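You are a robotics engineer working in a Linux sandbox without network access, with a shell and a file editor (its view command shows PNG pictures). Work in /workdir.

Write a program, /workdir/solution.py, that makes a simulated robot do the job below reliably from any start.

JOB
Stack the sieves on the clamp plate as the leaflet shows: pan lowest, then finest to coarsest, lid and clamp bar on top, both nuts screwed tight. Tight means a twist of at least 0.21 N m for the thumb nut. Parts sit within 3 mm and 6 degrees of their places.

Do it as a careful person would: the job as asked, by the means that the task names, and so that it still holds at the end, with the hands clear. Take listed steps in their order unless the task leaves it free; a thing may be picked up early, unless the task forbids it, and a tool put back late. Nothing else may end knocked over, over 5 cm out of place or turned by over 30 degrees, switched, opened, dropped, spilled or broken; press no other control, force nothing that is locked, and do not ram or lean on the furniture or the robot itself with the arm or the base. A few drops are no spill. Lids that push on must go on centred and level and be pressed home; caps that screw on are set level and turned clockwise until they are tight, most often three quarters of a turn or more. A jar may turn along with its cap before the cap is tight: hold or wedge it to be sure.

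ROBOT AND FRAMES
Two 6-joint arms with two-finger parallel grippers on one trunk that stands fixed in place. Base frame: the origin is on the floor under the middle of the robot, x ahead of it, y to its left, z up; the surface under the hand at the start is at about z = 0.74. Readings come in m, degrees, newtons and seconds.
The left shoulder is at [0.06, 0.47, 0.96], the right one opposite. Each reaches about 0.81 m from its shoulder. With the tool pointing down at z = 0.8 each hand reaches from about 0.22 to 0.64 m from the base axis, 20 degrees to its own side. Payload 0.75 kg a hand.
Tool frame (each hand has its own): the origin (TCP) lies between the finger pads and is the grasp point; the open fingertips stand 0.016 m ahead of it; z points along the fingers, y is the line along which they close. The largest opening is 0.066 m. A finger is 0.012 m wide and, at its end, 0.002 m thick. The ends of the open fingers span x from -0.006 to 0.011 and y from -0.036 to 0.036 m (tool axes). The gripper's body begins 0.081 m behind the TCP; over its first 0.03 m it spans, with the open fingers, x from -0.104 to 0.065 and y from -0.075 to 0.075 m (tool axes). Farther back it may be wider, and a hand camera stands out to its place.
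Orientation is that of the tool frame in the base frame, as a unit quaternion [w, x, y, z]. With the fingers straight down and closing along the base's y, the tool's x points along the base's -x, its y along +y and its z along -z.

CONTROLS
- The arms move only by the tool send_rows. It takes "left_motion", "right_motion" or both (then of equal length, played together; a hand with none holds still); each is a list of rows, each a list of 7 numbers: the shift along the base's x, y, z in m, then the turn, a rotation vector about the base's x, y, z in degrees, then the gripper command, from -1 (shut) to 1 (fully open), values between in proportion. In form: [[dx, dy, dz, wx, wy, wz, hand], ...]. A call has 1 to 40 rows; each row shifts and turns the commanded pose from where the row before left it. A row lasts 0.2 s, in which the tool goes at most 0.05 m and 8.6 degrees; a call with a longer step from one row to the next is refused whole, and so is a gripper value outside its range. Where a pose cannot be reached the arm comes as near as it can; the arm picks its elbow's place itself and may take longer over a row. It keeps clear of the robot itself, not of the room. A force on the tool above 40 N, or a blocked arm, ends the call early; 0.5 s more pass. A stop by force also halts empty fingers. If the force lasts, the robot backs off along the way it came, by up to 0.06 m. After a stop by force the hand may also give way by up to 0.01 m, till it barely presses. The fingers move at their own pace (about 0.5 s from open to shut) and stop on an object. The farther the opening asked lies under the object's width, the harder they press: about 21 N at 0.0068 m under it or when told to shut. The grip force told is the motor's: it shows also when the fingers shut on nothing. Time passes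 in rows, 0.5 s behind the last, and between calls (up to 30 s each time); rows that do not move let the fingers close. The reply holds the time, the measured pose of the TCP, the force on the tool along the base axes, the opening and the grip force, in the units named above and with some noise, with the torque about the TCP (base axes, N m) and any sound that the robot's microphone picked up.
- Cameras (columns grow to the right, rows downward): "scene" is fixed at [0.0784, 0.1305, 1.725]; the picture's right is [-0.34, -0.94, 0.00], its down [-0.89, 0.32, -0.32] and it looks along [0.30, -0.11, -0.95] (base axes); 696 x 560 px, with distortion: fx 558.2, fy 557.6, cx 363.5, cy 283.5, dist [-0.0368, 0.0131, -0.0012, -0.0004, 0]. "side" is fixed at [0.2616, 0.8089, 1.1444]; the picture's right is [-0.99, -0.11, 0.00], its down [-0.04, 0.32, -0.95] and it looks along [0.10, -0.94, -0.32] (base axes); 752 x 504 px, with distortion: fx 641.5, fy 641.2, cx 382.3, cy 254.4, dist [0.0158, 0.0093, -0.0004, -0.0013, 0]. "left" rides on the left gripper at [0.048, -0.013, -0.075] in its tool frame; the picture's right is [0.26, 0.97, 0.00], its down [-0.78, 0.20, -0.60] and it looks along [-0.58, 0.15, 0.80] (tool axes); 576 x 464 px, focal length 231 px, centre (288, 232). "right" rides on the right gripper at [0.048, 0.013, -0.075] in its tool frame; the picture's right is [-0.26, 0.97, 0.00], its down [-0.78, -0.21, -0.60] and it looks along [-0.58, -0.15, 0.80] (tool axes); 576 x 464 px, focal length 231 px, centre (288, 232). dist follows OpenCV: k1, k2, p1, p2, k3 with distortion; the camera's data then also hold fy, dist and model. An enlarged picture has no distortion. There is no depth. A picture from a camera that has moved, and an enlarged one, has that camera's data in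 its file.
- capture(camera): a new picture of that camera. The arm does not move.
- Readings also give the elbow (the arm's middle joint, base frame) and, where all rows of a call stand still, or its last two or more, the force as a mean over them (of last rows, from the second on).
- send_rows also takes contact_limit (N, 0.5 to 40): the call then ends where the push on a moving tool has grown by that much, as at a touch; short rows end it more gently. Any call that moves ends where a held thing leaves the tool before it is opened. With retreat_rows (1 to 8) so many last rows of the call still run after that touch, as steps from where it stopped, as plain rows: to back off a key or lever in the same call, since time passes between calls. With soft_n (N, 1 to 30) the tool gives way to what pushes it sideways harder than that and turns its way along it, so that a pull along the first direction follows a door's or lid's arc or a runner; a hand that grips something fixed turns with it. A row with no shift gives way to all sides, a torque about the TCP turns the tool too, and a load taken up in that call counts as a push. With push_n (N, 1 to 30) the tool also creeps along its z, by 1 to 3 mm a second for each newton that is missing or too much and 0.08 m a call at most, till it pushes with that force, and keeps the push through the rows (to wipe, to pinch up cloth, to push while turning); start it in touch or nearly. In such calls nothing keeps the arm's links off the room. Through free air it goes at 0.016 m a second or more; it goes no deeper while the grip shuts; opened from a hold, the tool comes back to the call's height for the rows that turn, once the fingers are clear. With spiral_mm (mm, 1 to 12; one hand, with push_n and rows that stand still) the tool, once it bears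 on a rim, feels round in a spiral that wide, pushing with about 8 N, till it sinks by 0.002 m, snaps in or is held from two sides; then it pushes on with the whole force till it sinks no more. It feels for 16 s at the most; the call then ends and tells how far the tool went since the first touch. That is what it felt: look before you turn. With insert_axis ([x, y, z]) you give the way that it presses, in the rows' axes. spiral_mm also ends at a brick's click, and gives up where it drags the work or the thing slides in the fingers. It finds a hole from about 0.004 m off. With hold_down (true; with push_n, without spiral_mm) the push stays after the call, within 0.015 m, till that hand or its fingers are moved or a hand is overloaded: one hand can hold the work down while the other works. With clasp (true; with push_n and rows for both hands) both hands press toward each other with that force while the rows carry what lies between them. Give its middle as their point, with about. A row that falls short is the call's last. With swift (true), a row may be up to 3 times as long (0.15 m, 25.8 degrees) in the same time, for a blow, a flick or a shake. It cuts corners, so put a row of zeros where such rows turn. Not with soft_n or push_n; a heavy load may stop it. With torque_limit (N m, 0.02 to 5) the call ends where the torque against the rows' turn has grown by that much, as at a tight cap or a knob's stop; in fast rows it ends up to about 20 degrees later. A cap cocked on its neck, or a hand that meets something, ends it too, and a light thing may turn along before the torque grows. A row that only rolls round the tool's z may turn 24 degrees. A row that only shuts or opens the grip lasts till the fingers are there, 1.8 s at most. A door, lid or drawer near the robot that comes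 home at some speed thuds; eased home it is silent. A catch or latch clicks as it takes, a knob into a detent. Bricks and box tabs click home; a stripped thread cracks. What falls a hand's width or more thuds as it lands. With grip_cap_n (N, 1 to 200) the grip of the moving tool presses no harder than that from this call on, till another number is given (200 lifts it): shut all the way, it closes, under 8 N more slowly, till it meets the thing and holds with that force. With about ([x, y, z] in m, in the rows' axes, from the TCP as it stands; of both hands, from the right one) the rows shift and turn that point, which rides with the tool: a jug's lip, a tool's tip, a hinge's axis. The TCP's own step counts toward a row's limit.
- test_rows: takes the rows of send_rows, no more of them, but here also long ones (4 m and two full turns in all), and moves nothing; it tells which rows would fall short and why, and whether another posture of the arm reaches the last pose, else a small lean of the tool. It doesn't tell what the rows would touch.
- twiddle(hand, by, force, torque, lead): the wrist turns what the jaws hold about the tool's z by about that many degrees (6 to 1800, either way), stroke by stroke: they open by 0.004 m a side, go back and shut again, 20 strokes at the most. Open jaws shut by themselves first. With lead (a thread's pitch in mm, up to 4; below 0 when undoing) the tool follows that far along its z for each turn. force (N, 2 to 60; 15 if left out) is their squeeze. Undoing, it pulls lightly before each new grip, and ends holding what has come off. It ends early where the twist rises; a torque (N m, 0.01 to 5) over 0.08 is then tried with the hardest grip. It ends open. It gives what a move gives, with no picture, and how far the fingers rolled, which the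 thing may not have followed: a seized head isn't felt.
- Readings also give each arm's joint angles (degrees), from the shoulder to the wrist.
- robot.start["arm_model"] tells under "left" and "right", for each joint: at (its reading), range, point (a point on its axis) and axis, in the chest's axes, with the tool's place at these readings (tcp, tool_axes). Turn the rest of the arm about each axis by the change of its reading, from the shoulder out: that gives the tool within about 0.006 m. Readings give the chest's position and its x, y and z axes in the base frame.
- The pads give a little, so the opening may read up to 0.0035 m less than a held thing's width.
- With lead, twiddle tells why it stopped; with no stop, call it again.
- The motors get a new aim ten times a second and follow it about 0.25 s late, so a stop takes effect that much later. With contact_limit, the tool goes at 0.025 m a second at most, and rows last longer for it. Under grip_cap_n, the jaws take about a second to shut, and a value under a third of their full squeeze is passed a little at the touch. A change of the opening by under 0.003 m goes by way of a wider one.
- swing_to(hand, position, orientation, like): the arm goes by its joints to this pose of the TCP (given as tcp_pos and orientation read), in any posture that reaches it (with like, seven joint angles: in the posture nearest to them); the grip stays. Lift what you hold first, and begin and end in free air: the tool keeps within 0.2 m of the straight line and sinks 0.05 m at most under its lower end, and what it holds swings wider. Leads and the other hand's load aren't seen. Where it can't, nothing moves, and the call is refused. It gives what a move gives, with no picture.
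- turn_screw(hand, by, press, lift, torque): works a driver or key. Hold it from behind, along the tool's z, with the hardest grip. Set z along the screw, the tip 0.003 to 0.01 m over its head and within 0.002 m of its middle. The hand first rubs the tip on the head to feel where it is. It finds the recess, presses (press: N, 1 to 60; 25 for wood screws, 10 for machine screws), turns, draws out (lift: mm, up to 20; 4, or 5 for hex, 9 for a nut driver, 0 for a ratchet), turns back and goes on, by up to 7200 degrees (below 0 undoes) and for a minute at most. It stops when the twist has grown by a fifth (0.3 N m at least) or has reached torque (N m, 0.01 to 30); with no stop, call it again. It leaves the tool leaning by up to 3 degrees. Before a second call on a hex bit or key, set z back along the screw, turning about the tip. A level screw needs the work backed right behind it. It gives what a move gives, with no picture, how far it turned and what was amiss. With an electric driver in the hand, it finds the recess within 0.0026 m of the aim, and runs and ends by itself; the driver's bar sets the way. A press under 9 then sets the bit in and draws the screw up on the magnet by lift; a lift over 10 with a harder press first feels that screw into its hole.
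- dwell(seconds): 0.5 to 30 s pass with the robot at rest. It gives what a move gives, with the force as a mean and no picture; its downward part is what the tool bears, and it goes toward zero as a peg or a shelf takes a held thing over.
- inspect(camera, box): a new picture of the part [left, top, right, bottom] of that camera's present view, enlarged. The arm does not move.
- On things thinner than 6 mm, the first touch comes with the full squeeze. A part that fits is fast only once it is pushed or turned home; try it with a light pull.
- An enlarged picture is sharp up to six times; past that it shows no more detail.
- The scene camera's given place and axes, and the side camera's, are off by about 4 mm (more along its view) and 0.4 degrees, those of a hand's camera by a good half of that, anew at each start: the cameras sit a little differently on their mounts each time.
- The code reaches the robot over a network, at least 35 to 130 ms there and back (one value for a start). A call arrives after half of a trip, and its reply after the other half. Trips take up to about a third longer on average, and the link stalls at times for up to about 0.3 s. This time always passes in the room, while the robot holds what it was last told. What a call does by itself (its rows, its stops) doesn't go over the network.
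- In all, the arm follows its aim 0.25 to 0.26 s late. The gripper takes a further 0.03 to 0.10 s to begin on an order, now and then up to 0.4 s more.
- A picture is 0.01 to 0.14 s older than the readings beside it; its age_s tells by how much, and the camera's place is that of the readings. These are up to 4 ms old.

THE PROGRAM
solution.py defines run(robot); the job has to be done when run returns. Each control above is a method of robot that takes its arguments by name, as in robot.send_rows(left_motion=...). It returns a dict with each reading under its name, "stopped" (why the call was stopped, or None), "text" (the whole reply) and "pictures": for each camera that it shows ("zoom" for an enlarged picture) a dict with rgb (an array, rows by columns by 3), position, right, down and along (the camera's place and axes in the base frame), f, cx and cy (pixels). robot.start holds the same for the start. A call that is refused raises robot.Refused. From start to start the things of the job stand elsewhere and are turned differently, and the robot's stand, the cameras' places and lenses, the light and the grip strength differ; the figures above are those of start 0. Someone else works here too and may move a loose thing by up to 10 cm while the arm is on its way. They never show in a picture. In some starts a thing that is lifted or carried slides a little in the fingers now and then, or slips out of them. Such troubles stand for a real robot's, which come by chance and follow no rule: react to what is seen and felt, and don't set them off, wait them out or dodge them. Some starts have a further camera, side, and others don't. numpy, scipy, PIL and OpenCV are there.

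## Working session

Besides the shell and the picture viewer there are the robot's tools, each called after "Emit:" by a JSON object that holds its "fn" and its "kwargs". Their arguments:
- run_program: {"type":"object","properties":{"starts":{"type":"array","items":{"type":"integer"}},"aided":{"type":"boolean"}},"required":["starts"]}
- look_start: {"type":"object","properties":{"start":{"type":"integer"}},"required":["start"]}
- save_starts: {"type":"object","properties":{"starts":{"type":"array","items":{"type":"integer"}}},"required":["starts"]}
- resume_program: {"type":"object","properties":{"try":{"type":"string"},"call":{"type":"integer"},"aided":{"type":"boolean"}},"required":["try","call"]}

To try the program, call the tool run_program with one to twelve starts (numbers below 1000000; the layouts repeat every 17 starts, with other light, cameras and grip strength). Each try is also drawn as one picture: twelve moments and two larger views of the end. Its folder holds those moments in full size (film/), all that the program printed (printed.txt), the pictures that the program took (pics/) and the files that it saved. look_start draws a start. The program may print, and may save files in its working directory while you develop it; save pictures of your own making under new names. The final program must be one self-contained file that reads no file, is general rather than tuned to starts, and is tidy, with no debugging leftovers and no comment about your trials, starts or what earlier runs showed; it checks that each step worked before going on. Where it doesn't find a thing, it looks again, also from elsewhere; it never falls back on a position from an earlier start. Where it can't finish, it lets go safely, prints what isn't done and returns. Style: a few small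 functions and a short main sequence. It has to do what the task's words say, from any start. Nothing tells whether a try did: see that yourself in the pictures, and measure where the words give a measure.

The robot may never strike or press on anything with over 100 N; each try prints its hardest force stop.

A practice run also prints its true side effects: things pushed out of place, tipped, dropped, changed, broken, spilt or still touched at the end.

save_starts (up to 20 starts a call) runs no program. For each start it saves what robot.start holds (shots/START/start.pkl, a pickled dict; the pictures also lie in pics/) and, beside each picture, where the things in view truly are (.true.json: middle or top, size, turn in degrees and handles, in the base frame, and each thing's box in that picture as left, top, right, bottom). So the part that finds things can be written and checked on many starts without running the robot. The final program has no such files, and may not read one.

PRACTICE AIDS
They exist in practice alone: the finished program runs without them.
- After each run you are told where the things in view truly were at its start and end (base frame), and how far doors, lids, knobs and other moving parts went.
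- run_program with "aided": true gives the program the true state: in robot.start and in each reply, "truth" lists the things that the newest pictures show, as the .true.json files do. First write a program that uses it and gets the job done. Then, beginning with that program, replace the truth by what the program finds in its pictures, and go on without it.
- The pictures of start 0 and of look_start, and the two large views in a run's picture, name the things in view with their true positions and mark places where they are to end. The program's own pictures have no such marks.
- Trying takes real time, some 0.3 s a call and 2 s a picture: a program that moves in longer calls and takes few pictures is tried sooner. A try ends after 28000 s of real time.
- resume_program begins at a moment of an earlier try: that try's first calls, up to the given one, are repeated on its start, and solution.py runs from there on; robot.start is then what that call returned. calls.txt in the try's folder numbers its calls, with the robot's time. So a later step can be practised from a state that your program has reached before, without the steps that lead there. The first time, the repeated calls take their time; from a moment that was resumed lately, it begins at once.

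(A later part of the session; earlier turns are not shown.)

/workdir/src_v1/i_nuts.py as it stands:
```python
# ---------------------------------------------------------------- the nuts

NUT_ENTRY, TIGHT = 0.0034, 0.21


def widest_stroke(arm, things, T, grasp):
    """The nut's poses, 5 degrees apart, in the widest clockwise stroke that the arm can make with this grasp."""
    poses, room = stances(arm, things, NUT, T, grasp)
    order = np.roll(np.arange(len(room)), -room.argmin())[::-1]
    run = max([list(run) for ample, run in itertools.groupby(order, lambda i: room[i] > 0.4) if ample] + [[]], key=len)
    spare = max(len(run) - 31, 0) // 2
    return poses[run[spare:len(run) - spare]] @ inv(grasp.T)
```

```bash
cd /workdir && cat src/d_arm.py src/e_bench.py src/f_survey.py
```

```text
# ---------------------------------------------------------------- the arms

UPPER_ARM, FOREARM, HAND, KINK = 0.30585, 0.3, 0.19974, 0.19595
WIDEST = 0.066
# The joint ranges that are used: clear of the stops, of a straight elbow and of a straight wrist.
LOWEST, HIGHEST = np.array([[-120, -70, 30, -130, 12, -150], [120, 66, 168, 130, 120, 150]]) * DEG
STEADY_ELBOW = 62 * DEG  # With the elbow straighter than this, small moves get erratic.
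# How far the joints' zeros, the shoulder's pose and the hand's pose may be from what the readings assume.
ERROR_SIZES = np.r_[[2.2 * DEG] * 6, [7 * MM] * 3, [0.5 * DEG] * 3, [0.8 * MM] * 3, [0.2 * DEG] * 3]
SAG = spread(0.35, 0.08)
BIAS_LIMIT = np.r_[[0.02] * 3, [4 * DEG] * 3]


def links(q):
    """The frames of an arm's six links from its shoulder; the last one is the tool's."""
    a, b, c, d, e, f = np.moveaxis(q, -1, 0)
    steps = (turn("z", a), turn("y", b + KINK - np.pi / 2), shift(UPPER_ARM) @ turn("y", c - KINK),
             shift(FOREARM) @ turn("x", d), turn("y", e), turn("x", f) @ shift(HAND) @ turn("y", np.pi / 2))
    return list(itertools.accumulate(steps, np.matmul))


def solve(T):
    """The joint angles for tool poses from the shoulder; the elbow is straight where they are too far."""
    wrist = T[..., :3, 3] - HAND * T[..., :3, 2]
    far = norm(wrist, axis=-1)
    bend = np.arccos(np.clip((far ** 2 - UPPER_ARM ** 2 - FOREARM ** 2) / (2 * UPPER_ARM * FOREARM), -1, 1))
    rise = np.arcsin(wrist[..., 2] / far) + np.arctan2(FOREARM * np.sin(bend), UPPER_ARM + FOREARM * np.cos(bend))
    waist = np.arctan2(wrist[..., 1], wrist[..., 0])
    W = turn("y", rise - bend) @ turn("z", -waist) @ T @ turn("y", -np.pi / 2)
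    return np.stack([waist, np.pi / 2 - rise - KINK, bend + KINK, np.arctan2(W[..., 1, 0], -W[..., 2, 0]),
                     np.arccos(np.clip(W[..., 0, 0], -1, 1)), np.arctan2(W[..., 0, 1], W[..., 0, 2])], axis=-1)


def jacobian(q):
    frames = links(q)
    return np.array([lever(frames[-1][:3, 3] - F[:3, 3])[:, 3:] @ F[:3, axis]
                     for F, axis in zip(frames, (2, 1, 1, 0, 1, 2))]).T


def friction(q):
    """About how far each joint trails its command."""
    reach = norm(links(q)[-1][:2, 3])
    return np.array([0.15, max(1.85 * reach - 0.2, 0.4), 0.36, 0.15, 0.15, 0.08]) * DEG


def hand_at(point, heading, lean):
    """The tool with its fingertips at point, pointing down and, by lean, toward heading."""
    return pose(p=point) @ turn("z", heading) @ turn("y", np.pi - lean) @ pose(p=-TIPS)


class Arm:
    """An arm that is moved by true poses: it learns how its readings err and how its joints trail."""

    def __init__(self, robot, name):
        self.robot, self.name, self.side = robot, name, 1 if name == "left" else -1
        start = robot.start
        self.shoulder = pose(p=np.add(start["chest position"], start["arm_model"][name]["point"][1]))
        self.errors, self.error_cov, self.sightings = np.zeros(18), np.diag(ERROR_SIZES ** 2), []
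        self.sag, self.bias = np.zeros(6), np.zeros(6)
        self.opening, self.part, self.hold = WIDEST, None, None
        self.parking = hand_at(self.shoulder[:3, 3] + (0.2, 0.06 * self.side, 0.07), 0, 0)
        self.note(start)
        self.command = links(self.q)[-1]
        self.lens = View(start["pictures"][name])
        self.mount = self.given_mount = inv(self.shoulder @ self.command) @ self.lens.T

    def note(self, reply):
        R = Rotation.from_quat(np.roll(reply[self.name + "_orientation"], -1)).as_matrix()
        self.q = solve(inv(self.shoulder) @ pose(R, reply[self.name + "_tcp_pos"]))
        self.width, self.reply = reply[self.name + "_width"], reply

    def ends(self):
        return moved(self.shoulder, self.errors[6:12]), moved(np.eye(4), self.errors[12:] + self.sag)

    def tool(self, q=None):
        """The tool's true pose at these readings, or now."""
        base, tip = self.ends()
        return base @ links((self.q if q is None else q) + self.errors[:6])[-1] @ tip

    def joints(self, T):
        """The readings at which the tool truly is at T."""
        base, tip = self.ends()
        return solve(inv(base) @ T @ inv(tip)) - self.errors[:6]

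    def leeway(self, T):
        """How far the joints are from the ends of their ranges at these poses."""
        q = self.joints(T)
        return np.minimum(np.minimum(q, q + self.errors[:6]) - LOWEST, HIGHEST - q).min(-1)

    def clearance(self, T, things, width, load=None):
        """The gap between the things and the hand at each pose; load: more points, in the tool's frame."""
        camera = np.array([55, -15 * self.side, -85, 14])
        balls = np.vstack([*both_fingers(FINGER_BALLS, width), np.vstack([HAND_BALLS, camera]) * MM])
        if load is not None:
            balls = np.vstack([balls, np.c_[load, np.zeros(len(load))]])
        points = balls[:, :3] @ np.swapaxes(T[..., :3, :3], -1, -2) + T[..., None, :3, 3]
        return (distance(points, things) - balls[:, 3]).min(-1)

    def error_effect(self, q):
        """How the errors move the hand's camera, as a step in its own frame."""
        T = self.tool(q)
        J = np.hstack([jacobian(q + self.errors[:6]), lever(T[:3, 3] - self.shoulder[:3, 3]),
                       np.kron(np.eye(2), T[:3, :3])])
        return into_camera(T @ self.mount, T[:3, 3]) @ J

    def learn(self, found):
        """Takes in a fit of the fixed things. What the errors don't explain is kept as the present sag."""
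        self.sag, noise = np.zeros(6), inv(found.info + inv(spread(50, 20)))
        self.sightings.append((self.q, found.T, noise))
        for _ in range(3):
            info, pull = np.diag(ERROR_SIZES ** -2.0), -self.errors / ERROR_SIZES ** 2
            for q, T, noise in self.sightings:
                J, miss = self.error_effect(q), step_to(np.eye(4), inv(T @ self.tool(q) @ self.mount))
                weight = inv(noise + J[:, 12:] @ SAG @ J[:, 12:].T)
                trust = 1 / (1 + miss @ weight @ miss / 30) if len(self.sightings) > 6 else 1
                info, pull = info + trust * J.T @ weight @ J, pull + trust * J.T @ weight @ miss
            self.error_cov = inv(info)
            self.errors = self.errors + self.error_cov @ pull
        self.sag = SAG @ J[:, 12:].T @ weight @ miss

    def picture(self, box=None):
        """What the hand's camera shows, or that part of it, with the fingers blocked out."""
        view = photograph(self.robot, self.name, box)
        self.q = solve(inv(self.shoulder) @ view.T @ inv(self.given_mount))
        view.T = self.tool() @ self.mount
        for piece in FINGER_CORNERS:
            for corners in view.pixels(apply(inv(self.mount), both_fingers(piece, self.width))):
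                cv2.fillConvexPoly(view.blocked, cv2.convexHull(corners.astype(np.int32)), 1)
        return view

    def close_up(self, shape, T):
        """A picture of a part at T; that of a nut is enlarged."""
        self.lens.T = self.tool() @ self.mount
        return self.picture(self.lens.box(apply(T, (0, 0, 0.01)), 0.03) if shape is NUT else None)

    def send(self, commands, **options):
        """Sends commanded poses as rows, more of them where a step is too long."""
        rows = []
        for T in commands:
            step, self.command = step_to(self.command, T), T
            count = int(max(norm(step[:3]) / 0.048, norm(step[3:]) / (8.4 * DEG))) + 1
            rows += [np.r_[step[:3] / count, step[3:] / count / DEG, 2 * self.opening / WIDEST - 1].tolist()] * count
        for first in range(0, len(rows), 40):
            self.note(self.robot.send_rows(**{self.name + "_motion": rows[first:first + 40]}, **options))
            if self.reply["stopped"]:
                self.halt(self.reply["stopped"])

    def halt(self, why):
        """After a stop or a row that fell short, the robot goes on from where the tool is."""
        log("HALT", why, self.reply[self.name + "_joint angles"], self.reply[self.name + "_contact_force"])  #DBG
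        self.command = links(self.q)[-1]
        raise Trouble(why)

    def follow(self, path, free=True, **options):
        """Goes along true poses. A joint is led by its friction while it moves, and then left to stick.

        Moves through free air teach the rest of the arm's lag.
        """
        targets, start = self.joints(np.asarray(path)), self.q
        aims, last, sense = [], start, np.zeros(6)
        for q in targets:
            going = np.abs(q - last) > 0.035 * DEG
            sense, last = np.where(going, np.sign(q - last), sense), np.where(going, q, last)
            aims.append(q + sense * friction(q))
        far = np.abs(targets[-1] - start).max()
        aims += aims[-1:] * (3 if far > 8 * DEG else 1) + [targets[-1]]
        self.send([moved(T, self.bias) for T in links(np.array(aims))[-1]], **options)
        miss = step_to(links(self.q)[-1], links(targets[-1])[-1])
        trace(self, start, targets[-1])  #DBG
        if norm(miss[:3]) > 0.025 or norm(miss[3:]) > 8 * DEG:
            self.bias = np.zeros(6)
            self.halt(f"the {self.name} arm fell short")
        if free:
            gain = np.clip(max(far / (8 * DEG), norm(miss[:3]) / 0.008), 0.25, 0.9)
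            self.bias = np.clip(self.bias + gain * miss, -BIAS_LIMIT, BIAS_LIMIT)

    def move(self, T, pace=0.5, **options):
        self.follow(line(self.tool(), T, pace), **options)

    def nudge(self, point, spot, **options):
        """Brings a point of the tool to a spot close by, without the wrist."""
        T = self.tool()
        J = lever(T[:3, :3] @ point) @ jacobian(self.q)
        self.follow([self.tool(self.q + np.r_[np.linalg.solve(J[:3, :3], spot - apply(T, point)), 0, 0, 0])], **options)

    def trim(self, T, within, point=TIPS):
        """From close by, moves on until that point of the tool is where it would be at T."""
        bias = self.bias
        for _ in range(8):
            off = apply(self.tool(), point) - apply(T, point)
            if norm(off[:2]) < within and abs(off[2]) < within + 0.6 * MM:
                break
            if norm((self.bias - bias)[:3]) > 0.012:
                self.bias = bias
                raise Trouble(f"something is in the {self.name} hand's way")
            self.nudge(point, apply(T, point))

    def settle(self, T, within, point=TIPS):
        self.move(T)
        self.trim(T, within, point)

    def grip(self, opening, force=200):
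        self.opening = opening
        self.send([self.command] * 2, grip_cap_n=force)

    def holds(self):
        return self.opening == 0 and self.width > 0.6 * MM
# ---------------------------------------------------------------- the bench

# The sieves from the lowest up, with the hue of the band that the leaflet shows on each, and its spread.
BAND_HUES = {"finest sieve": (224, 18), "fine sieve": (138, 25), "medium sieve": (47, 14),
             "coarse sieve": (21, 11), "coarsest sieve": (356, 14)}
NUT_ENTRY, NUT_SEAT = 0.0034, 0.174


@dataclass(eq=False)
class Part:
    """A loose part: its seat on the stand, how deep it sinks into that, and its pose, if that is known."""
    name: str
    shape: Shape
    seat: np.ndarray
    depth: float
    T: np.ndarray = None
    placed: bool = False


def kit():
    """The parts in the order in which they go on."""
    stack = [("pan", PAN), *((name, SIEVE) for name in BAND_HUES), ("lid", LID)]
    return ([Part(*part, shift(z=0.001 + i * (SIEVE_HEIGHT - SKIRT)), SKIRT) for i, part in enumerate(stack)]
            + [Part("clamp bar", BAR, shift(z=NUT_SEAT - BAR_HEIGHT), ROD_TOP - NUT_SEAT + BAR_HEIGHT)]
            + [Part(name, NUT, shift(0, y, ROD_TOP - NUT_ENTRY), NUT_ENTRY)
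               for name, y in (("left nut", ROD_Y), ("right nut", -ROD_Y))])


class Bench:
    """What is known of the room: the board, the stand (the plate with its rods) and the parts."""

    def __init__(self, robot):
        self.robot, self.arms, self.parts = robot, [Arm(robot, "left"), Arm(robot, "right")], kit()
        self.trunk, self.board, self.stand, self.camera_error = pose(p=robot.start["chest position"]), None, None, 0

    def picture(self, box=None):
        view = photograph(self.robot, "scene", box)
        view.T[2, 3] += self.camera_error
        return view

    def built(self):
        return self.things(*(part for part in self.parts if not part.placed))

    def things(self, *but):
        return [(STAND, self.stand)] + [(p.shape, p.T) for p in self.parts if p.T is not None and p not in but]

    def obstacles(self, *but):
        return [(TRUNK, self.trunk)] + [(shape, self.board) for shape in (BOARD, BAR_RESTS, LEAFLET)] + self.things(*but)

    def move_stand(self, T):
        """Takes note if the stand, with all that is on it, has clearly moved to T."""
        change = level(T, self.stand[2, 3]) @ inv(self.stand)
        corners = apply(self.stand, hull(STAND))
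        log("stand moved", norm(apply(change, corners) - corners, axis=1).max() / MM)  #DBG
        if norm(apply(change, corners) - corners, axis=1).max() > 2 * MM:
            self.stand = change @ self.stand
            for part in self.parts:
                part.T = change @ part.T if part.placed else part.T
# ---------------------------------------------------------------- finding things with the scene camera

def overhead(view):
    """What the camera would show of the table if it looked straight down, at 2 mm a pixel."""
    x, y, z = view.T[:3, 3]
    f, cx, cy = np.array([z - TABLE_TOP, 0.7 - y, 0.8 - x]) / 0.002
    axes = np.array([[0, -1, 0], [-1, 0, 0], [0, 0, -1]])
    u, v = np.meshgrid(np.arange(700) + 0.5 - cx, np.arange(330) + 0.5 - cy)
    source = view.pixels(np.dstack([u, v, f + 0 * u]) @ axes @ view.T[:3, :3]).astype(np.float32)
    rgb = cv2.remap(view.rgb, source, None, cv2.INTER_CUBIC, borderMode=cv2.BORDER_REPLICATE)
    return View(dict(zip(("right", "down", "along"), axes), rgb=rgb, position=(x, y, z), f=f, cx=cx, cy=cy))


def sweep(plan, shape, z, yaws=(0,)):
    """Level poses at height z, the best first, at which the overhead picture has the edges of a shape's top."""
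    top, eye = shape.solids[0][3], plan.T[:3, 3]
    scores = []
    for yaw in yaws:
        T = inv(plan.T) @ shift(*eye[:2], z) @ turn("z", yaw)
        edges = Edges(plan, T, [(shape, np.eye(4))], margin=-np.inf, gap=3.0)
        px, normal, _ = (a[np.abs(edges.points[:, 2] - top) < 1.5 * MM] for a in edges.project(T))
        bins = np.round(np.arctan2(normal[:, 1], normal[:, 0]) * 12 / np.pi).astype(int) % 12
        offsets = np.round(plan.centre - px).astype(int)
        scores.append(sum(np.roll(plan.edge_map(2)[i], by, (1, 0)) for i, by in zip(bins, offsets)) / len(bins))
    peaks = np.max(scores, 0)
    while peaks.max() > 0.12:
        v, u = np.unravel_index(peaks.argmax(), peaks.shape)
        spot = apply(plan.T, plan.ray((u, v)) * (eye[2] - z - top))
        yield shift(*spot[:2], z) @ turn("z", yaws[np.argmax([score[v, u] for score in scores])])
        cv2.circle(peaks, (int(u), int(v)), int(shape.solids[0][4] / 0.0013), 0, -1)


def postures(bench, shape, top, eye):
    """Poses in which a part may rest with its top on the ray from eye through that of this pose.

    It lies level on the board, the table or the bar's rests, or it is tipped over the board's edge.
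    """
    spot, ray = apply(inv(bench.board), top[:3, 3])[:2], top[:3, 3] - eye
    out = bench.board[:3, :2] @ (spot - np.clip(spot, 0.015 - BOARD_HALF, BOARD_HALF - 0.015))
    ground = -BOARD_HEIGHT * min(norm(out) / 0.035, 1)
    if shape is BAR and norm(spot - BAR_HOME[:2, 3]) < 0.03:
        ground = BAR_HOME[2, 3]
    top = pose(p=ray / ray[2] * (bench.board[2, 3] + ground + shape.solids[0][3] - top[2, 3])) @ top
    tilts = [0] if not 0 < norm(out) < 0.06 else [0, 16, 32, 47] if shape is NUT else [0, 13]
    axis = np.cross(UP, out) / (norm(out) + 1e-9)
    return [moved(top, np.r_[0, 0, 0, axis * a * DEG]) @ shift(z=-shape.solids[0][3]) for a in tilts]


def band_colours(view, T):
    """How well the wall of a hollow part at T suits each sieve's coloured band, and the plain pan."""
    angle, z = (a.ravel() for a in np.meshgrid(np.arange(0, 360, 3) * DEG, np.linspace(0.013, 0.026, 6)))
    outward = np.c_[np.cos(angle), np.sin(angle), 0 * z]
    T = inv(view.T) @ T
    points = apply(T, RIM * outward + np.outer(z, UP))
    facing = (points * (outward @ T[:3, :3].T)).sum(1) < -0.05 * norm(points, axis=1)
    u, v = view.pixels(points[facing & view.shows(points)]).round().astype(int).T
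    if len(u) < 20:
        return {}
    sample = view.rgb[::4, ::4].reshape(-1, 3) + 1.0
    white = np.median(sample / sample.mean(1, keepdims=True), 0)
    hue, saturation, _ = cv2.cvtColor(np.float32([view.rgb[v, u] / white]), cv2.COLOR_RGB2HSV)[0].T
    shares = {name: np.mean((saturation > 0.35) & (abs((hue - middle + 180) % 360 - 180) < width))
              for name, (middle, width) in BAND_HUES.items()}
    log("band", len(u), np.round(list(shares.values()), 2), np.median((hue[saturation > 0.35] + 60) % 360 - 60) if (saturation > 0.35).any() else None)  #DBG
    return {"pan": 0.2 - max(shares.values()), **shares}


def recognise(bench, view, shapes, top):
    """The first of the shapes that fits with its top on the ray through that of this pose, and where."""
    for shape in shapes:
        guesses = postures(bench, shape, top, view.T[:3, 3])
        doubt = (4, 5) if len(guesses) > 1 else ((4, 4, 1.5), (1, 1, 5))
        score, T = best(locate(view, shape, T, doubt, bench.built()) for T in guesses)
        if score > 0.48:
            return [(shape, T, band_colours(view, T) if shape.hollow else {})]
    return []


def match(parts, sightings):
    """Gives the parts the places seen, by shape, by colour and by where they last were."""
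    worth = np.zeros((len(parts), len(sightings)))
    for (i, part), (j, (shape, T, colours)) in itertools.product(enumerate(parts), enumerate(sightings)):
        if shape is part.shape or shape.hollow and part.shape.hollow:
            stayed = part.T is not None and norm((part.T - T)[:3, 3]) < 0.02
            worth[i, j] = 0.1 + 0.15 * stayed + colours.get(part.name, 0) - 0.3 * max(colours.values(), default=0)
    for i, j in zip(*linear_sum_assignment(np.maximum(worth, 0), maximize=True)):
        if worth[i, j] > 0:
            parts[i].T = sightings[j][1]


def spot_parts(bench, take, parts):
    """Looks for these parts with a camera; take gives its picture, or a box of it enlarged."""
    view, sightings = take(), []
    plan = overhead(view)
    known = [(LEAFLET, bench.board)] + bench.things(*parts)
    for shapes, yaws in (((SIEVE, PAN, LID), [0]), ((BAR,), np.arange(0, 180, 5) * DEG), ((NUT,), [0])):
        missing, spare = sum(part.shape in shapes for part in parts), 3
        for T in sweep(plan, shapes[0], bench.board[2, 3], yaws):
            if not missing or not spare:
                break
            taken = distance(T[:3, 3] + 0.007 * UP, known + [seen[:2] for seen in sightings]) < 0.012
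            if not taken and view.shows(apply(inv(view.T), [T[:3, 3]]))[0]:
                top = T @ shift(z=shapes[0].solids[0][3])
                seen = recognise(bench, take(view.box(top[:3, 3], 0.08)), shapes, top)
                sightings, missing, spare = sightings + seen, missing - len(seen), spare - (not seen)
    match(parts, sightings)
    log("spotted", [(part.name, part.T is not None and part.T[:3, 3].round(3).tolist()) for part in parts])  #DBG


def stand_guesses(plan, z, last):
    """Where the stand may be. Once it is known, and partly hidden by the stack: there, or near there."""
    if last is None:
        return sweep(plan, STAND, z, np.arange(-88, 90, 4) * DEG)
    others = sweep(plan, STAND, z, bearing(last[:, 0]) + np.arange(-32, 33, 4) * DEG)
    return itertools.chain([last], (T for T in others if norm((T - last)[:3, 3]) < 0.13))


def find_stand(bench):
    """Finds plate and board. The plate's known height also tells how high the scene camera truly is."""
    view, z = bench.picture(), TABLE_TOP + BOARD_HEIGHT + PLATE_HEIGHT
    plan = overhead(view)
    for T in itertools.islice(stand_guesses(plan, z, bench.stand), 6):
        load = [(shape, T @ inv(bench.stand) @ place) for shape, place in bench.built()[1:]]
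        score, T = locate(bench.picture(view.box(apply(T, (0, 0, 0.06)), 0.14)), STAND, T, ((5, 5, 8), (0.4, 0.4, 3)), load)
        if score > 0.45:
            break
    else:
        raise Trouble("the scene camera doesn't show the clamp plate")
    if bench.board is None:
        boards = sweep(plan, BOARD, T[2, 3] - PLATE_HEIGHT, np.arange(-15, 16) * DEG)
        bench.board = level(next((B for B in boards if norm((B - T)[:2, 3]) < 0.14), T), z - PLATE_HEIGHT)
        bench.camera_error, bench.stand = z - T[2, 3], level(T, z)
    bench.move_stand(T)


def survey(bench):
    """With the arms out of the way, looks where the stand and the loose parts are."""
    find_stand(bench)
    spot_parts(bench, bench.picture, [part for part in bench.parts if not part.placed])
```

```bash
cd /workdir && cat src/g_plan.py src/h_handle.py
```

```text
# ---------------------------------------------------------------- getting about

def exits(arm, bench, T):
    """Straight ways out from T: up, and also toward the shoulder, out from between the rods or to the arm's side."""
    home = (arm.shoulder - T)[:3, 3] * (1, 1, 0)
    ways = home / norm(home), -bench.stand[:3, 0], arm.side * bench.stand[:3, 1]
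    sideways = [0 * UP] + [far * way for way in ways for far in (0.06, 0.11, 0.16)]
    return [line(T, pose(p=aside + lift * UP) @ T, 0.4) for aside in sideways for lift in (0, 0.02, 0.05, 0.1, 0.18)]


def route(arm, bench, start, target, gap):
    """The shortest of some ways that keep the hand and its load this far from everything, as three legs."""
    things, clutter = bench.obstacles(arm.part), (BOARD, shift(z=SIEVE_HEIGHT) @ bench.board)
    load = apply(arm.hold, hull(arm.part.shape)) if arm.part else None

    def clearance(path, *more):
        return arm.clearance(path, things + list(more), max(arm.width, arm.opening), load).min()

    def ways_out(T):
        least = min(gap, clearance(T) - 1.5 * MM)
        return [way for way in exits(arm, bench, T) if arm.leeway(way).min() > min(arm.leeway(T) - DEG, 0)
                and clearance(way) > least and clearance(way[-1], clutter) > gap]

    def length(pair):
        return norm(np.diff([T[:3, 3] for T in (start, pair[0][-1], pair[1][-1], target)], axis=0), axis=1) @ (1.1, 1, 1.1)

    for out, back in sorted(itertools.product(ways_out(start), ways_out(target)), key=length):
        a, b = arm.joints(out[-1]), arm.joints(back[-1])
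        arc = arm.tool(np.linspace(a, b, int(np.abs((b - a) / (1, 1, 1, 3, 2, 3)).max() / DEG) + 2))
        if clearance(arc, clutter) > gap:
            return [leg[::-3][::-1] for leg in (out, arc, np.r_[back[::-1], [target]])]
    return []


def go(arm, bench, target):
    """Takes a free way to target, if need be by way of the arm's parking place."""
    for gap, stops in itertools.product((0.014, 0.006), ([target], [arm.parking, target])):
        routes = [route(arm, bench, A, B, gap) for A, B in zip([arm.tool()] + stops, stops)]
        if all(routes):
            break
    else:
        raise Trouble(f"the {arm.name} arm finds no free way")
    for leg in itertools.chain(*routes):
        if (np.abs(step_to(arm.tool(), leg[-1])) > np.repeat((4 * MM, 2 * DEG), 3)).any():
            arm.follow(leg)


def park(bench, but=None):
    """Takes the hands out of each other's way and out of the scene camera's view."""
    for arm in bench.arms:
        if arm is not but and norm((arm.tool() - arm.parking)[:3, 3]) > 0.05:
            go(arm, bench, arm.parking)


def travel(arm, bench, target):
    park(bench, but=arm)
    go(arm, bench, target)


def sight(arm, bench, view):
    """Learns from the stand in a hand's picture where that hand truly is. False if the stand is amiss in it."""
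    J = arm.error_effect(arm.q)
    cov = 2 * J @ arm.error_cov @ J.T + 4 * J[:, 12:] @ SAG @ J[:, 12:].T
    screens = bench.things(arm.part)[1:] + ([(arm.part.shape, arm.tool() @ arm.hold)] if arm.part else [])
    if len(Edges(view, inv(view.T), [(STAND, bench.stand)], screens).points) < 50:
        log("sight: stand hidden")  #DBG
        return True
    found = fit(view, inv(view.T), cov, [(STAND, bench.stand)], screens)
    before = arm.tool()  #DBG
    if found.score > 0.35:
        arm.learn(found)
    show(view, found.T, [(STAND, bench.stand)], screens, f"sight {found.score:.2f} {mmdeg(step_to(before, arm.tool()))} sag {mmdeg(arm.sag)}")  #DBG
    return found.score > 0.35


def find_mount(arm, view):
    """Fits the open fingers, which tells where the hand's camera truly sits."""
    fingers = Shape([], [], list(both_fingers(FINGER_EDGES, arm.width).reshape(-1, 2, 3)), [])
    view.blocked[:], view.maps = 0, {}
    return fit(view, inv(arm.given_mount), spread(3, 0.05), [(fingers, np.eye(4))])


def lookouts(arm, bench):
    """Poses, well clear of everything, from which the hand's camera has the plate and the rods in view."""
    rng, middle = np.random.default_rng(0), bench.stand[:3, 3]
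    heading = bearing(middle - arm.shoulder[:3, 3])
    poses = np.array([hand_at(middle + rng.uniform((-0.2, 0, 0.09), (-0.04, 0.2, 0.26)) * (1, arm.side, 1),
                              heading + rng.uniform(-0.9, 0.9), rng.uniform(0.1, 0.9)) for _ in range(1500)])
    poses = poses[(arm.leeway(poses) > 8 * DEG) & (arm.clearance(poses, bench.obstacles(), WIDEST) > 0.05)]
    marks = apply(bench.stand, list(itertools.product((-0.04, 0.04), (-ROD_Y, ROD_Y), (0, 0.02, 0.1))))
    view = arm.picture()
    seen = np.array([view.shows(apply(inv(T @ arm.mount), marks), 25).mean() for T in poses])
    return poses[np.argsort(-seen, kind="stable")[:60]]


def calibrate(arm, bench):
    """Looks at the stand from those poses where the hand's true pose is least known."""
    poses, mounts = list(lookouts(arm, bench)), []
    for _ in range(14):
        doubts = [np.linalg.det(J @ arm.error_cov @ J.T + spread(0.5, 0.1))
                  for J in (arm.error_effect(arm.joints(T)) for T in poses)]
        travel(arm, bench, poses.pop(np.argmax(doubts) if arm.sightings else 0))
        view = arm.picture()
        sight(arm, bench, view)
        mounts.append(find_mount(arm, view))
        log("mount", round(mounts[-1].score, 2), mmdeg(step_to(arm.given_mount, inv(mounts[-1].T))))  #DBG
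        arm.mount = inv(max(mounts, key=lambda found: found.merit).T)
        if len(arm.sightings) >= 7:
            return
    raise Trouble(f"the {arm.name} hand's camera doesn't find the plate")


def search(bench, part):
    """Looks with the hands' cameras, from several places, for a part that the scene camera didn't show."""
    for arm in bench.arms:
        for T in [arm.parking, *lookouts(arm, bench)[::15]]:
            travel(arm, bench, T)
            spot_parts(bench, arm.picture, [other for other in bench.parts if other.T is None])
            if part.T is not None:
                return
    raise Trouble(f"the {part.name} can't be found")
# ---------------------------------------------------------------- choosing how to take hold

HOVER = 0.026


@dataclass
class Grasp:
    """The tool's pose in a part's frame, and the opening to come and go with."""
    T: np.ndarray
    opening: float


def grasps(shape):
    """Sieves are wider than the hand opens and are pinched by their wall; the lid is taken by its knob."""
    for lean in np.arange(10, 61, 5) * DEG:
        if shape.hollow:
            for y in (RIM - WALL / 2, WALL / 2 - RIM):
                yield Grasp(hand_at((0.005 * np.tan(lean), y, SIEVE_HEIGHT - 0.0105 * np.cos(lean)), 0, lean), 0.016)
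        for z, width in {LID: [(0.018, 0.018)], BAR: [(0.003, 0.036), (0.007, 0.036)], NUT: [(0.011, 0.03)]}.get(shape, ()):
            yield Grasp(turn("z", np.pi / 2) @ hand_at((0.002 * np.sin(lean), 0, z), 0, lean), width + 0.015)


def present_grasp(arm):
    return Grasp(inv(arm.hold), next(grasps(arm.part.shape)).opening)


def stances(arm, bench, part, T, grasp):
    """The tool's poses round the part at T, and the room that the joints and the hand have at each: 1 is ample."""
    poses = T @ turn("z", np.arange(0, 360, 180 if part.shape is BAR else 5) * DEG) @ grasp.T
    room = np.minimum(arm.leeway(poses), arm.leeway(shift(z=HOVER) @ poses)) / (10 * DEG)
    for lift in (0.004, HOVER):
        gaps = arm.clearance(shift(z=lift) @ poses[room > 0], bench.obstacles(part), grasp.opening)
        room[room > 0] = np.minimum(room[room > 0], gaps / 0.008)
    return poses, np.minimum(room, 1)


def best_stance(arm, bench, part, T, grasp, like=None):
    """The merit of the easiest of these poses, which is below zero if there is none, and that pose."""
    poses, room = stances(arm, bench, part, T, grasp)
    q = arm.joints(poses)
    if like is None:
        strain = np.abs(q) @ (0, 0, 0, 0.1, 0, 0.08) + np.maximum(STEADY_ELBOW - q[:, 2], 0)
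    else:
        strain = norm(q - arm.joints(like), axis=1)
    return best(zip(np.where(room > 0.1, 1 + room - np.tanh(strain), -1), poses))


def stance(arm, bench, part, T, grasp, like=None):
    merit, T = best_stance(arm, bench, part, T, grasp, like)
    if merit < 0:
        raise Trouble(f"the {arm.name} hand has no room with the {part.name}")
    return T


def best_grasp(bench, part, *places):
    """The merit of the arm and the grasp that serve best for the part at all these places, and those two."""
    return best((min(best_stance(arm, bench, part, T, grasp)[0] for T in places) - 0.3 * grasp.T[2, 2], arm, grasp)
                for arm in bench.arms for grasp in grasps(part.shape))


def free_spots(bench, part, near):
    """Places on the board with room for the part, the nearest to a point first."""
    things = [(BAR_RESTS, bench.board)] + bench.things(part)
    spots = [bench.board @ shift(x, y) for x in np.linspace(-0.11, 0.1, 12) for y in np.linspace(-0.26, 0.26, 27)]
    spots = [T for T in spots if distance(apply(T, hull(part.shape)), things).min() > 0.014]
    return [bench.board @ BAR_HOME] * (part.shape is BAR) + sorted(spots, key=lambda T: norm(T[:3, 3] - near))


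# ---------------------------------------------------------------- picking and placing

def look_at(arm, bench, part, doubt):
    view = arm.close_up(part.shape, part.T)
    score, part.T = locate(view, part.shape, part.T, doubt, bench.things(part))
    if score < 0.35:
        part.T, part.placed = None, False
        raise Trouble(f"the {part.name} isn't where it was")
    return view


def check_band(bench, part, view):
    colours = band_colours(view, part.T)
    other = max(bench.parts, key=lambda other: colours.get(other.name, -1))
    if colours and other is not part:
        part.T, other.T = (None, other.T) if other.placed else (other.T, part.T)
        raise Trouble(f"this is the {other.name}, not the {part.name}")


def check_hold(arm):
    """Finds how the part lies in the fingers; it may have swung about the pads."""
    view = arm.close_up(arm.part.shape, arm.tool() @ arm.hold)
    for swing in (0, -20, 20, -40, 40) if arm.holds() else ():
        guess = arm.tool() @ pose(p=TIPS) @ turn("y", swing * DEG) @ pose(p=-TIPS) @ arm.hold
        score, T = locate(view, arm.part.shape, guess, (3, 5))
        if score > 0.4:
            arm.hold = inv(arm.tool()) @ T
            return view
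    raise Trouble(f"the {arm.part.name} isn't in the fingers as it should be")


def release(arm):
    grasp, arm.part.T, arm.part = present_grasp(arm), arm.tool() @ arm.hold, None
    arm.grip(grasp.opening)
    arm.move(shift(z=HOVER) @ arm.tool())


def lift(arm):
    """Lifts the held part a little, and lets go of it if it is stuck."""
    part, T = arm.part, shift(z=HOVER) @ arm.tool()
    arm.move(T, free=False)
    if (T - arm.tool())[2, 3] > 0.7 * HOVER:
        release(arm)
        raise Trouble(f"the {part.name} is stuck")


def pick(arm, bench, part, grasp):
    arm.opening = grasp.opening
    T = stance(arm, bench, part, part.T, grasp)
    travel(arm, bench, shift(z=0.05) @ T @ shift(z=-0.01))
    view = look_at(arm, bench, part, (6, 6))
    if part.shape.hollow:
        check_band(bench, part, view)
    T = stance(arm, bench, part, part.T, grasp, like=T)
    arm.move(pose(p=HOVER * part.T[:3, 2]) @ T)
    look_at(arm, bench, part, (3, 3))
    T = stance(arm, bench, part, part.T, grasp, like=T)
    arm.settle(pose(p=0.7 * HOVER * part.T[:3, 2]) @ T, within=2 * MM)
    arm.settle(T, within=0.9 * MM)
    log("at grasp", mmdeg(step_to(T, arm.tool())))  #DBG
    arm.grip(0)
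    log("shut", mmdeg(step_to(T, arm.tool())), arm.width, arm.reply[arm.name + "_finger_force"])  #DBG
    arm.part, arm.hold = part, inv(arm.tool()) @ part.T
    lift(arm)
    check_hold(arm)


def lower(arm, spot, depth):
    """Lowers the held part gently, going down only while it is centred. Tells whether it has sunk into its seat."""
    point, push, heights = arm.hold[:3, 3], np.zeros(3), [1, 1]
    for _ in range(10 + int(depth / (3 * MM))):
        off = apply(arm.tool(), point) - spot
        log("down", mmdeg(off))  #DBG
        if off[2] < MM or heights[-2] - 0.5 * MM < off[2] < min(0.55 * depth, 4 * MM):
            return True
        heights.append(off[2])
        centred = norm(off[:2]) < 1.3 * MM or off[2] < depth - MM
        aim = spot + (off[2] - 3 * MM * centred) * UP
        arm.nudge(point, aim + push, free=False)
        push = np.clip(push + 0.4 * (aim - apply(arm.tool(), point)), -3 * MM, 3 * MM) * (1, 1, centred)
    return False


def set_down(arm, bench, spots):
    """Leaves the held part at the first of these spots that the arm reaches with it."""
    for spot in spots:
        merit, T = best_stance(arm, bench, arm.part, spot, present_grasp(arm))
        if merit > 0:
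            travel(arm, bench, shift(z=HOVER) @ T)
            arm.move(shift(z=0.012) @ T)
            lower(arm, spot[:3, 3], 0.009)
            return release(arm)
    raise Trouble(f"there is no place to set the {arm.part.name} down")


def seat(arm, bench):
    """Brings the held part into its seat. Where it catches on the rim, tries again a little to the side."""
    part, T = arm.part, None
    for aside in np.array([(0, 0), (-1, 0.5), (0, -1), (1, 0.5)]) * MM:
        T = stance(arm, bench, part, bench.stand @ part.seat, present_grasp(arm), like=T)
        goal = T @ arm.hold
        travel(arm, bench, shift(z=part.depth + 0.016) @ T)
        part.T, view = goal, check_hold(arm)
        if not sight(arm, bench, arm.picture() if part.shape is NUT else view):
            raise Trouble("the clamp plate isn't where it was")
        spot = shift(*aside) @ goal
        arm.settle(shift(z=part.depth + 0.005) @ spot @ inv(arm.hold), MM, arm.hold[:3, 3])
        log("above", mmdeg(step_to(spot, arm.tool() @ arm.hold)))  #DBG
        if lower(arm, spot[:3, 3], part.depth):
            return
        stalled(arm, bench)  #DBG
        lift(arm)
    raise Trouble(f"the {part.name} doesn't go into its seat")


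def fetch(bench, part):
    """Picks the part up so that it can be seated; if no hand can do both, one brings it nearer first."""
    if part.T is None:
        search(bench, part)
    goal = bench.stand @ part.seat
    merit, arm, grasp = best_grasp(bench, part, part.T, goal)
    log("==", part.name, round(merit, 2), arm.name, round(180 - tilt(grasp.T) / DEG))  #DBG
    if merit < 1.3:
        ways = [(min(best_grasp(bench, part, spot, T)[0] for T in (part.T, goal)), spot)
                for spot in free_spots(bench, part, bench.trunk[:3, 3])[:36:3]]
        better, spot = best(ways + [(merit + 0.2, None)])
        log("relay", better, spot)  #DBG
        if spot is not None and better > 0:
            _, arm, grasp = best_grasp(bench, part, part.T, spot)
            pick(arm, bench, part, grasp)
            set_down(arm, bench, free_spots(bench, part, spot[:3, 3]))
            merit, arm, grasp = best_grasp(bench, part, part.T, goal)
    if merit < 0:
        raise Trouble(f"no hand can bring the {part.name} to its seat")
    pick(arm, bench, part, grasp)
    return arm


def sits(bench, part):
    """Whether the part, as last seen, is in its seat. A nut may be farther down its rod."""
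    off = (part.T - bench.stand @ part.seat)[:3, 3]
    log("left", mmdeg(off), round(tilt(part.T) / DEG, 1))  #DBG
    return norm(off[:2]) < 3.5 * MM and -0.01 < off[2] < 2.5 * MM and tilt(part.T) < (3.5 if part.shape.hollow else 6) * DEG


def place(bench, part):
    """Puts a part on the stand and sees that it sits there. A nut gets its first turn."""
    arm = fetch(bench, part)
    seat(arm, bench)
    if part.shape is NUT:
        start_thread(arm, bench)
    release(arm)
    look_at(arm, bench, part, (2, 3))
    part.placed = sits(bench, part)
    if not part.placed:
        raise Trouble(f"the {part.name} doesn't sit properly")
```

```bash
cd /workdir && cat src/i_nuts.py src/j_main.py dbg.py
```

```text
# ---------------------------------------------------------------- the nuts

TWISTS = (0.22, 0.27, 0.31, 0.35)  # The first of these is tight; the others add a margin where the grip allows it.
LIGHT_GRIP, NUT_OPENING = 9, 0.042


def widest_stroke(arm, bench, nut, grasp):
    """The tool's poses in the nut's frame, 5 degrees apart, in the widest easy clockwise stroke round it."""
    T = level(bench.stand @ nut.seat, bench.stand[2, 3] + NUT_SEAT + 0.002)
    poses, room = stances(arm, bench, nut, T, grasp)
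    order = np.roll(np.arange(len(room)), -room.argmin())[::-1]
    runs = [list(run) for ample, run in itertools.groupby(order, lambda i: room[i] > 0.3) if ample]
    stroke = poses[max(runs, key=len, default=[])]
    while len(stroke) > 27 or len(stroke) > 16 and arm.leeway(stroke[[0, -1]]).min() < 14 * DEG:
        stroke = stroke[1:] if arm.leeway(stroke[0]) < arm.leeway(stroke[-1]) else stroke[:-1]
    return pose(p=-T[:3, 3]) @ stroke


def start_thread(arm, bench):
    """Turns the nut that the hand has set on its rod as far as the arm easily can, pressing lightly."""
    T = level(arm.tool() @ arm.hold, (bench.stand @ arm.part.seat)[2, 3] - 2 * MM)
    path = T @ turn("z", -np.arange(5, 95, 5) * DEG) @ inv(arm.hold)
    easy = (arm.leeway(path) > 6 * DEG) & (arm.clearance(path, bench.obstacles(arm.part), NUT_OPENING) > 0)
    log("start thread", np.cumprod(easy).sum() * 5)  #DBG
    arm.follow(path[:max(np.cumprod(easy).sum(), 1)], free=False)


def reach_nut(bench, nut):
    """Brings the open hand that turns this nut best round it. Gives that arm and its stroke."""
    strokes = [(arm, widest_stroke(arm, bench, nut, grasp)) for arm in bench.arms for grasp in grasps(NUT)]
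    _, arm, stroke = best((len(s) and len(s) - 40 * s[0, 2, 2], arm, s) for arm, s in strokes)
    log("stroke", arm.name, len(stroke), len(stroke) and 180 - tilt(stroke[0]) / DEG)  #DBG
    if len(stroke) < 4:
        raise Trouble(f"no hand has room to turn the {nut.name}")
    arm.opening = NUT_OPENING
    travel(arm, bench, pose(p=nut.T[:3, 3] + HOVER * UP) @ stroke[len(stroke) // 2])
    sight(arm, bench, arm.picture())
    look_at(arm, bench, nut, (3, 2))
    arm.settle(pose(p=nut.T[:3, 3]) @ stroke[len(stroke) // 2], within=2 * MM)
    return arm, stroke


def nut_gap(arm, bench, nut):
    """How far the nut is above its place on the level bar."""
    look_at(arm, bench, nut, (2, 2))
    log("gap", mmdeg(nut.T[:3, 3] - apply(bench.stand, (0, nut.seat[1, 3], NUT_SEAT))))  #DBG
    return nut.T[2, 3] - bench.stand[2, 3] - NUT_SEAT


def turn_nut(arm, nut, stroke, force, twist):
    """One stroke: back round the nut, grip, turn and let go. Tells whether the nut withstood the twist."""
    path = pose(p=nut.T[:3, 3]) @ stroke
    here = norm(path[:, :3, :3] - arm.tool()[:3, :3], axis=(1, 2)).argmin()
    arm.follow(path[:here + 1:3][::-1])
    arm.trim(path[0], 2.5 * MM)
    try:
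        arm.grip(0, force)
        if arm.width < 1.7 * NUT_RADIUS:
            raise Trouble(f"the {nut.name} isn't between the fingers")
        arm.follow(path[:0:-3][::-1] if force == LIGHT_GRIP else path[1:], free=False, torque_limit=twist)
        return False
    except Trouble as stop:
        if not any(word in str(stop) for word in ("torque", "left the tool")):
            raise
        return "torque" in str(stop)
    finally:
        arm.grip(NUT_OPENING)


def run_down(bench, nut):
    """Spins a nut down till it meets the level bar, and no farther: alone it would tip the bar."""
    arm, stroke = reach_nut(bench, nut)
    lead = PITCH * (len(stroke) - 1) / 72
    for _ in range(14):
        gap = nut_gap(arm, bench, nut)
        if gap < 0.3 * MM:
            return
        for _ in range(int(np.clip(0.8 * gap / lead, 1, 1.7 * MM / lead))):
            turn_nut(arm, nut, stroke, LIGHT_GRIP, TWISTS[0])
            nut.T = shift(z=-lead) @ nut.T
    raise Trouble(f"the {nut.name} doesn't run down its rod")


def tighten(bench, nut):
    """Turns a nut in short, firm strokes against ever higher twists."""
    arm, stroke = reach_nut(bench, nut)
    stroke = stroke[max(len(stroke) // 2 - 6, 0):][:12]
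    for twist in TWISTS:
        log("twist", twist)  #DBG
        if not any(turn_nut(arm, nut, stroke, 200, twist) for _ in range(20 if twist == TWISTS[0] else 3)):
            break
    if abs(nut_gap(arm, bench, nut)) > 3 * MM or twist == TWISTS[0]:
        raise Trouble(f"the {nut.name} isn't tight on the bar")
# ---------------------------------------------------------------- the job

def get_ready(bench):
    """Clears the scene camera's view, finds the things and learns where the hands truly are."""
    if bench.board is None:
        for arm in bench.arms:
            arm.move(arm.parking, pace=1.5)
        survey(bench)
    for arm in bench.arms:
        calibrate(arm, bench)


def clear_hands(bench):
    """Sets down what a hand still holds, and takes both hands away."""
    for arm in bench.arms:
        if arm.part and arm.holds():
            set_down(arm, bench, free_spots(bench, arm.part, arm.tool()[:3, 3]))
        elif arm.part:
            arm.part = None
    park(bench)


def attempt(bench, step, *args):
    """Does a step; where it goes wrong, clears the hands, looks at everything anew and tries again."""
    for tries in range(6):
        try:
            if tries and bench.board is not None:
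                clear_hands(bench)
                survey(bench)
            return step(bench, *args)
        except (Trouble, bench.robot.Refused) as trouble:
            print("Setback:", trouble)
            log("TROUBLE", trouble, tb())  #DBG
    raise Trouble("too many setbacks")


def put_on(bench, part):
    if not part.placed:
        place(bench, part)
    if part.shape is NUT:
        run_down(bench, part)


def run(robot):
    robot = Spy(robot)  #DBG
    bench = Bench(robot)
    bench = resumed(robot, bench)  #DBG
    steps = [("finding the kit", get_ready)]
    steps += [(f"putting on the {part.name}", put_on, part) for part in bench.parts]
    steps += [(f"tightening the {nut.name}", tighten, nut) for nut in reversed(bench.parts) if nut.shape is NUT]
    steps = steps[-bench.__dict__.get("left", 99):]  #DBG
    try:
        while steps:
            save(bench, len(steps), steps[0][0])  #DBG
            attempt(bench, *steps[0][1:])
            steps.pop(0)
    except Trouble:
        print("Not done:", ", ".join(step[0] for step in steps))
    with contextlib.suppress(Trouble):
        if bench.board is not None:
            attempt(bench, clear_hands)
    final(bench)  #DBG
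import time as _time, pickle, os
np.set_printoptions(suppress=True,linewidth=200,precision=2)
_n=[0]
def mmdeg(s): return '[%s]'%' '.join('%.1f'%x for x in np.array(s)/np.r_[[MM]*3,[DEG]*3][:len(s)])
def log(*a):
    with open('log.txt','a') as f: print('%.0f'%_time.process_time(),*a,file=f)
def show(view,T,things,screens,text,s=1.3):
    im=(255*(view.rgb/255)**.7).astype(np.uint8)[:,:,::-1].copy()
    im=cv2.resize(im,None,fx=s,fy=s,interpolation=cv2.INTER_CUBIC)
    if things:
      e=Edges(view,T,things,screens)
      if len(e.points):
        px,n,J=e.project(T); o,w,_=e.match(T,1.0)
        for p,k in zip(px,w*np.exp(-.5*o**2)): cv2.circle(im,tuple(int(round(((x+.5)*s-.5)*8)) for x in p),8,((0,255,0) if k>.4 else (0,0,255)),-1,cv2.LINE_AA,3)
    if view.T[2,3]<1.4 and abs(view.T[1,3])<.7: im=im[::-1,::-1].copy()
    _n[0]+=1; cv2.putText(im,text,(4,im.shape[0]-8),0,.6,(0,255,255),2); cv2.imwrite('d%03d.jpg'%_n[0],im,[1,80]); log('d%03d'%_n[0],text)
def truth_bench(bench,truth):
    nuts=['left nut','right nut']
    for t in truth:
        n=t['name'];c=np.array(t['centre']);c[2]-=t['size'][2]/2
        if 'board' in n or 'leaf' in n or 'plate' in n: continue
        if 'bar' in n: bench.stand=shift(c[0]+.125,c[1],.768);bench.board=bench.stand@shift(-.03,0,-.018)
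        n={'sieve pan':'pan','sieve lid':'lid'}.get(n,n)
        if 'nut' in n: n=nuts.pop()
        [p for p in bench.parts if p.name==n][0].T=shift(*c)
def tb():
    import traceback,sys
    return '>'.join(f.name for f in traceback.extract_tb(sys.exc_info()[2]))
def save(bench,left,what):
    f='state%d.pkl'%bench.robot.n;log('#####',f,what,'t=',getattr(bench.robot,'__dict__').get('last',{}).get('time_s'),_time.strftime('%H:%M:%S'))
    pickle.dump(dict(n=bench.robot.n,left=left,stand=bench.stand,board=bench.board,camera_error=bench.camera_error,trunk=bench.trunk,parts=[(p.T,p.placed) for p in bench.parts],arms=[{k:v for k,v in a.__dict__.items() if k not in('robot','part','lens','reply')} for a in bench.arms]),open(f,'wb'))
def resumed(robot,b):
    if 'STATE' not in globals(): return b
    d=pickle.loads(STATE);robot.n=d['n']
    for k in ('left','stand','board','camera_error','trunk'): setattr(b,k,d[k])
    for p,(T,x) in zip(b.parts,d['parts']): p.T,p.placed=T,x
    for a,x in zip(b.arms,d['arms']): a.__dict__.update(x)
    return b
def final(bench):
    save(bench,0,'end')
    if bench.stand is not None:
        for c in ('scene','side'):
            try: v=photograph(bench.robot,c);cv2.imwrite('end_%s.jpg'%c,photograph(bench.robot,c,v.box(apply(bench.stand,(0,0,.1)),.13)).rgb[:,:,::-1])
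            except bench.robot.Refused: pass
class Spy:
    def __init__(s,r): 
        s.r=r;s.n=0;s.start=dict(r.start);s.Refused=r.Refused
        if 'STATE' in globals():
            p=dict(f=231,cx=288,cy=232,right=[1,0,0],down=[0,1,0],along=[0,0,1],position=[0,0,0],rgb=np.zeros((464,576,3),np.uint8))
            s.start.update({'pictures':dict(left=p,right=p),'chest position':[0,0,.96],'arm_model':{k:dict(point=[0,[.06,y,0]]) for k,y in(('left',.47),('right',-.47))}})
    def __getattr__(s,k):
        def call(**kw):
            s.n+=1;o=getattr(s.r,k)(**kw);s.last=o
            if o.get('pictures'): _truth['now']=o.get('truth')
            x=[l for l in o['text'].split('\n') if not l.startswith(('left_','right_','time_s','chest','left joints allow','right joints allow'))]
            if x and k not in('capture','inspect'): log('TEXT',s.n,x)
            return o
        return call
def trace(a,q0,qt):
    f=lambda x:' '.join('%.2f'%v for v in x)
    with open('trace.txt','a') as o: print(a.name[0],f(qt/DEG),'|',f((qt-q0)/DEG),'|',f((a.q-qt)/DEG),'|',f(step_to(links(qt)[-1],links(a.q)[-1])[:3]/MM),'|',f(a.bias/np.repeat((MM,DEG),3)),file=o)
_truth={}
def versus(shape,T):
    h={id(SIEVE):.032,id(PAN):.032,id(LID):.028,id(BAR):.008,id(NUT):.017}.get(id(shape))
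    if not h or not _truth.get('now'): return ''
    c=apply(T,(0,0,h/2));t=min(_truth['now'],key=lambda t:norm(c-t['centre']) if 'centre' in t else 9)
    return ' ERR %s %s tilt %.1f/%s'%(t['name'][:6],mmdeg(c-t['centre']),tilt(T)/DEG,t.get('tilt'))
def stalled(arm,bench):
    if not _truth.get('now'): return
    v=arm.picture();locate(v,arm.part.shape,arm.tool()@arm.hold,(2,3))
    log('stalled',[(t['name'],t['centre'],t['tilt']) for t in _truth['now'] if 'centre' in t and norm(np.array(t['centre'][:2])-bench.stand[:2,3])<.08],bench.stand[:3,3].round(4).tolist())
    for c in ('side',):
        try: v=photograph(bench.robot,c);cv2.imwrite('stall%d.jpg'%_n[0],photograph(bench.robot,c,v.box((arm.tool()@arm.hold)[:3,3],.1)).rgb[:,:,::-1])
        except bench.robot.Refused: pass
```

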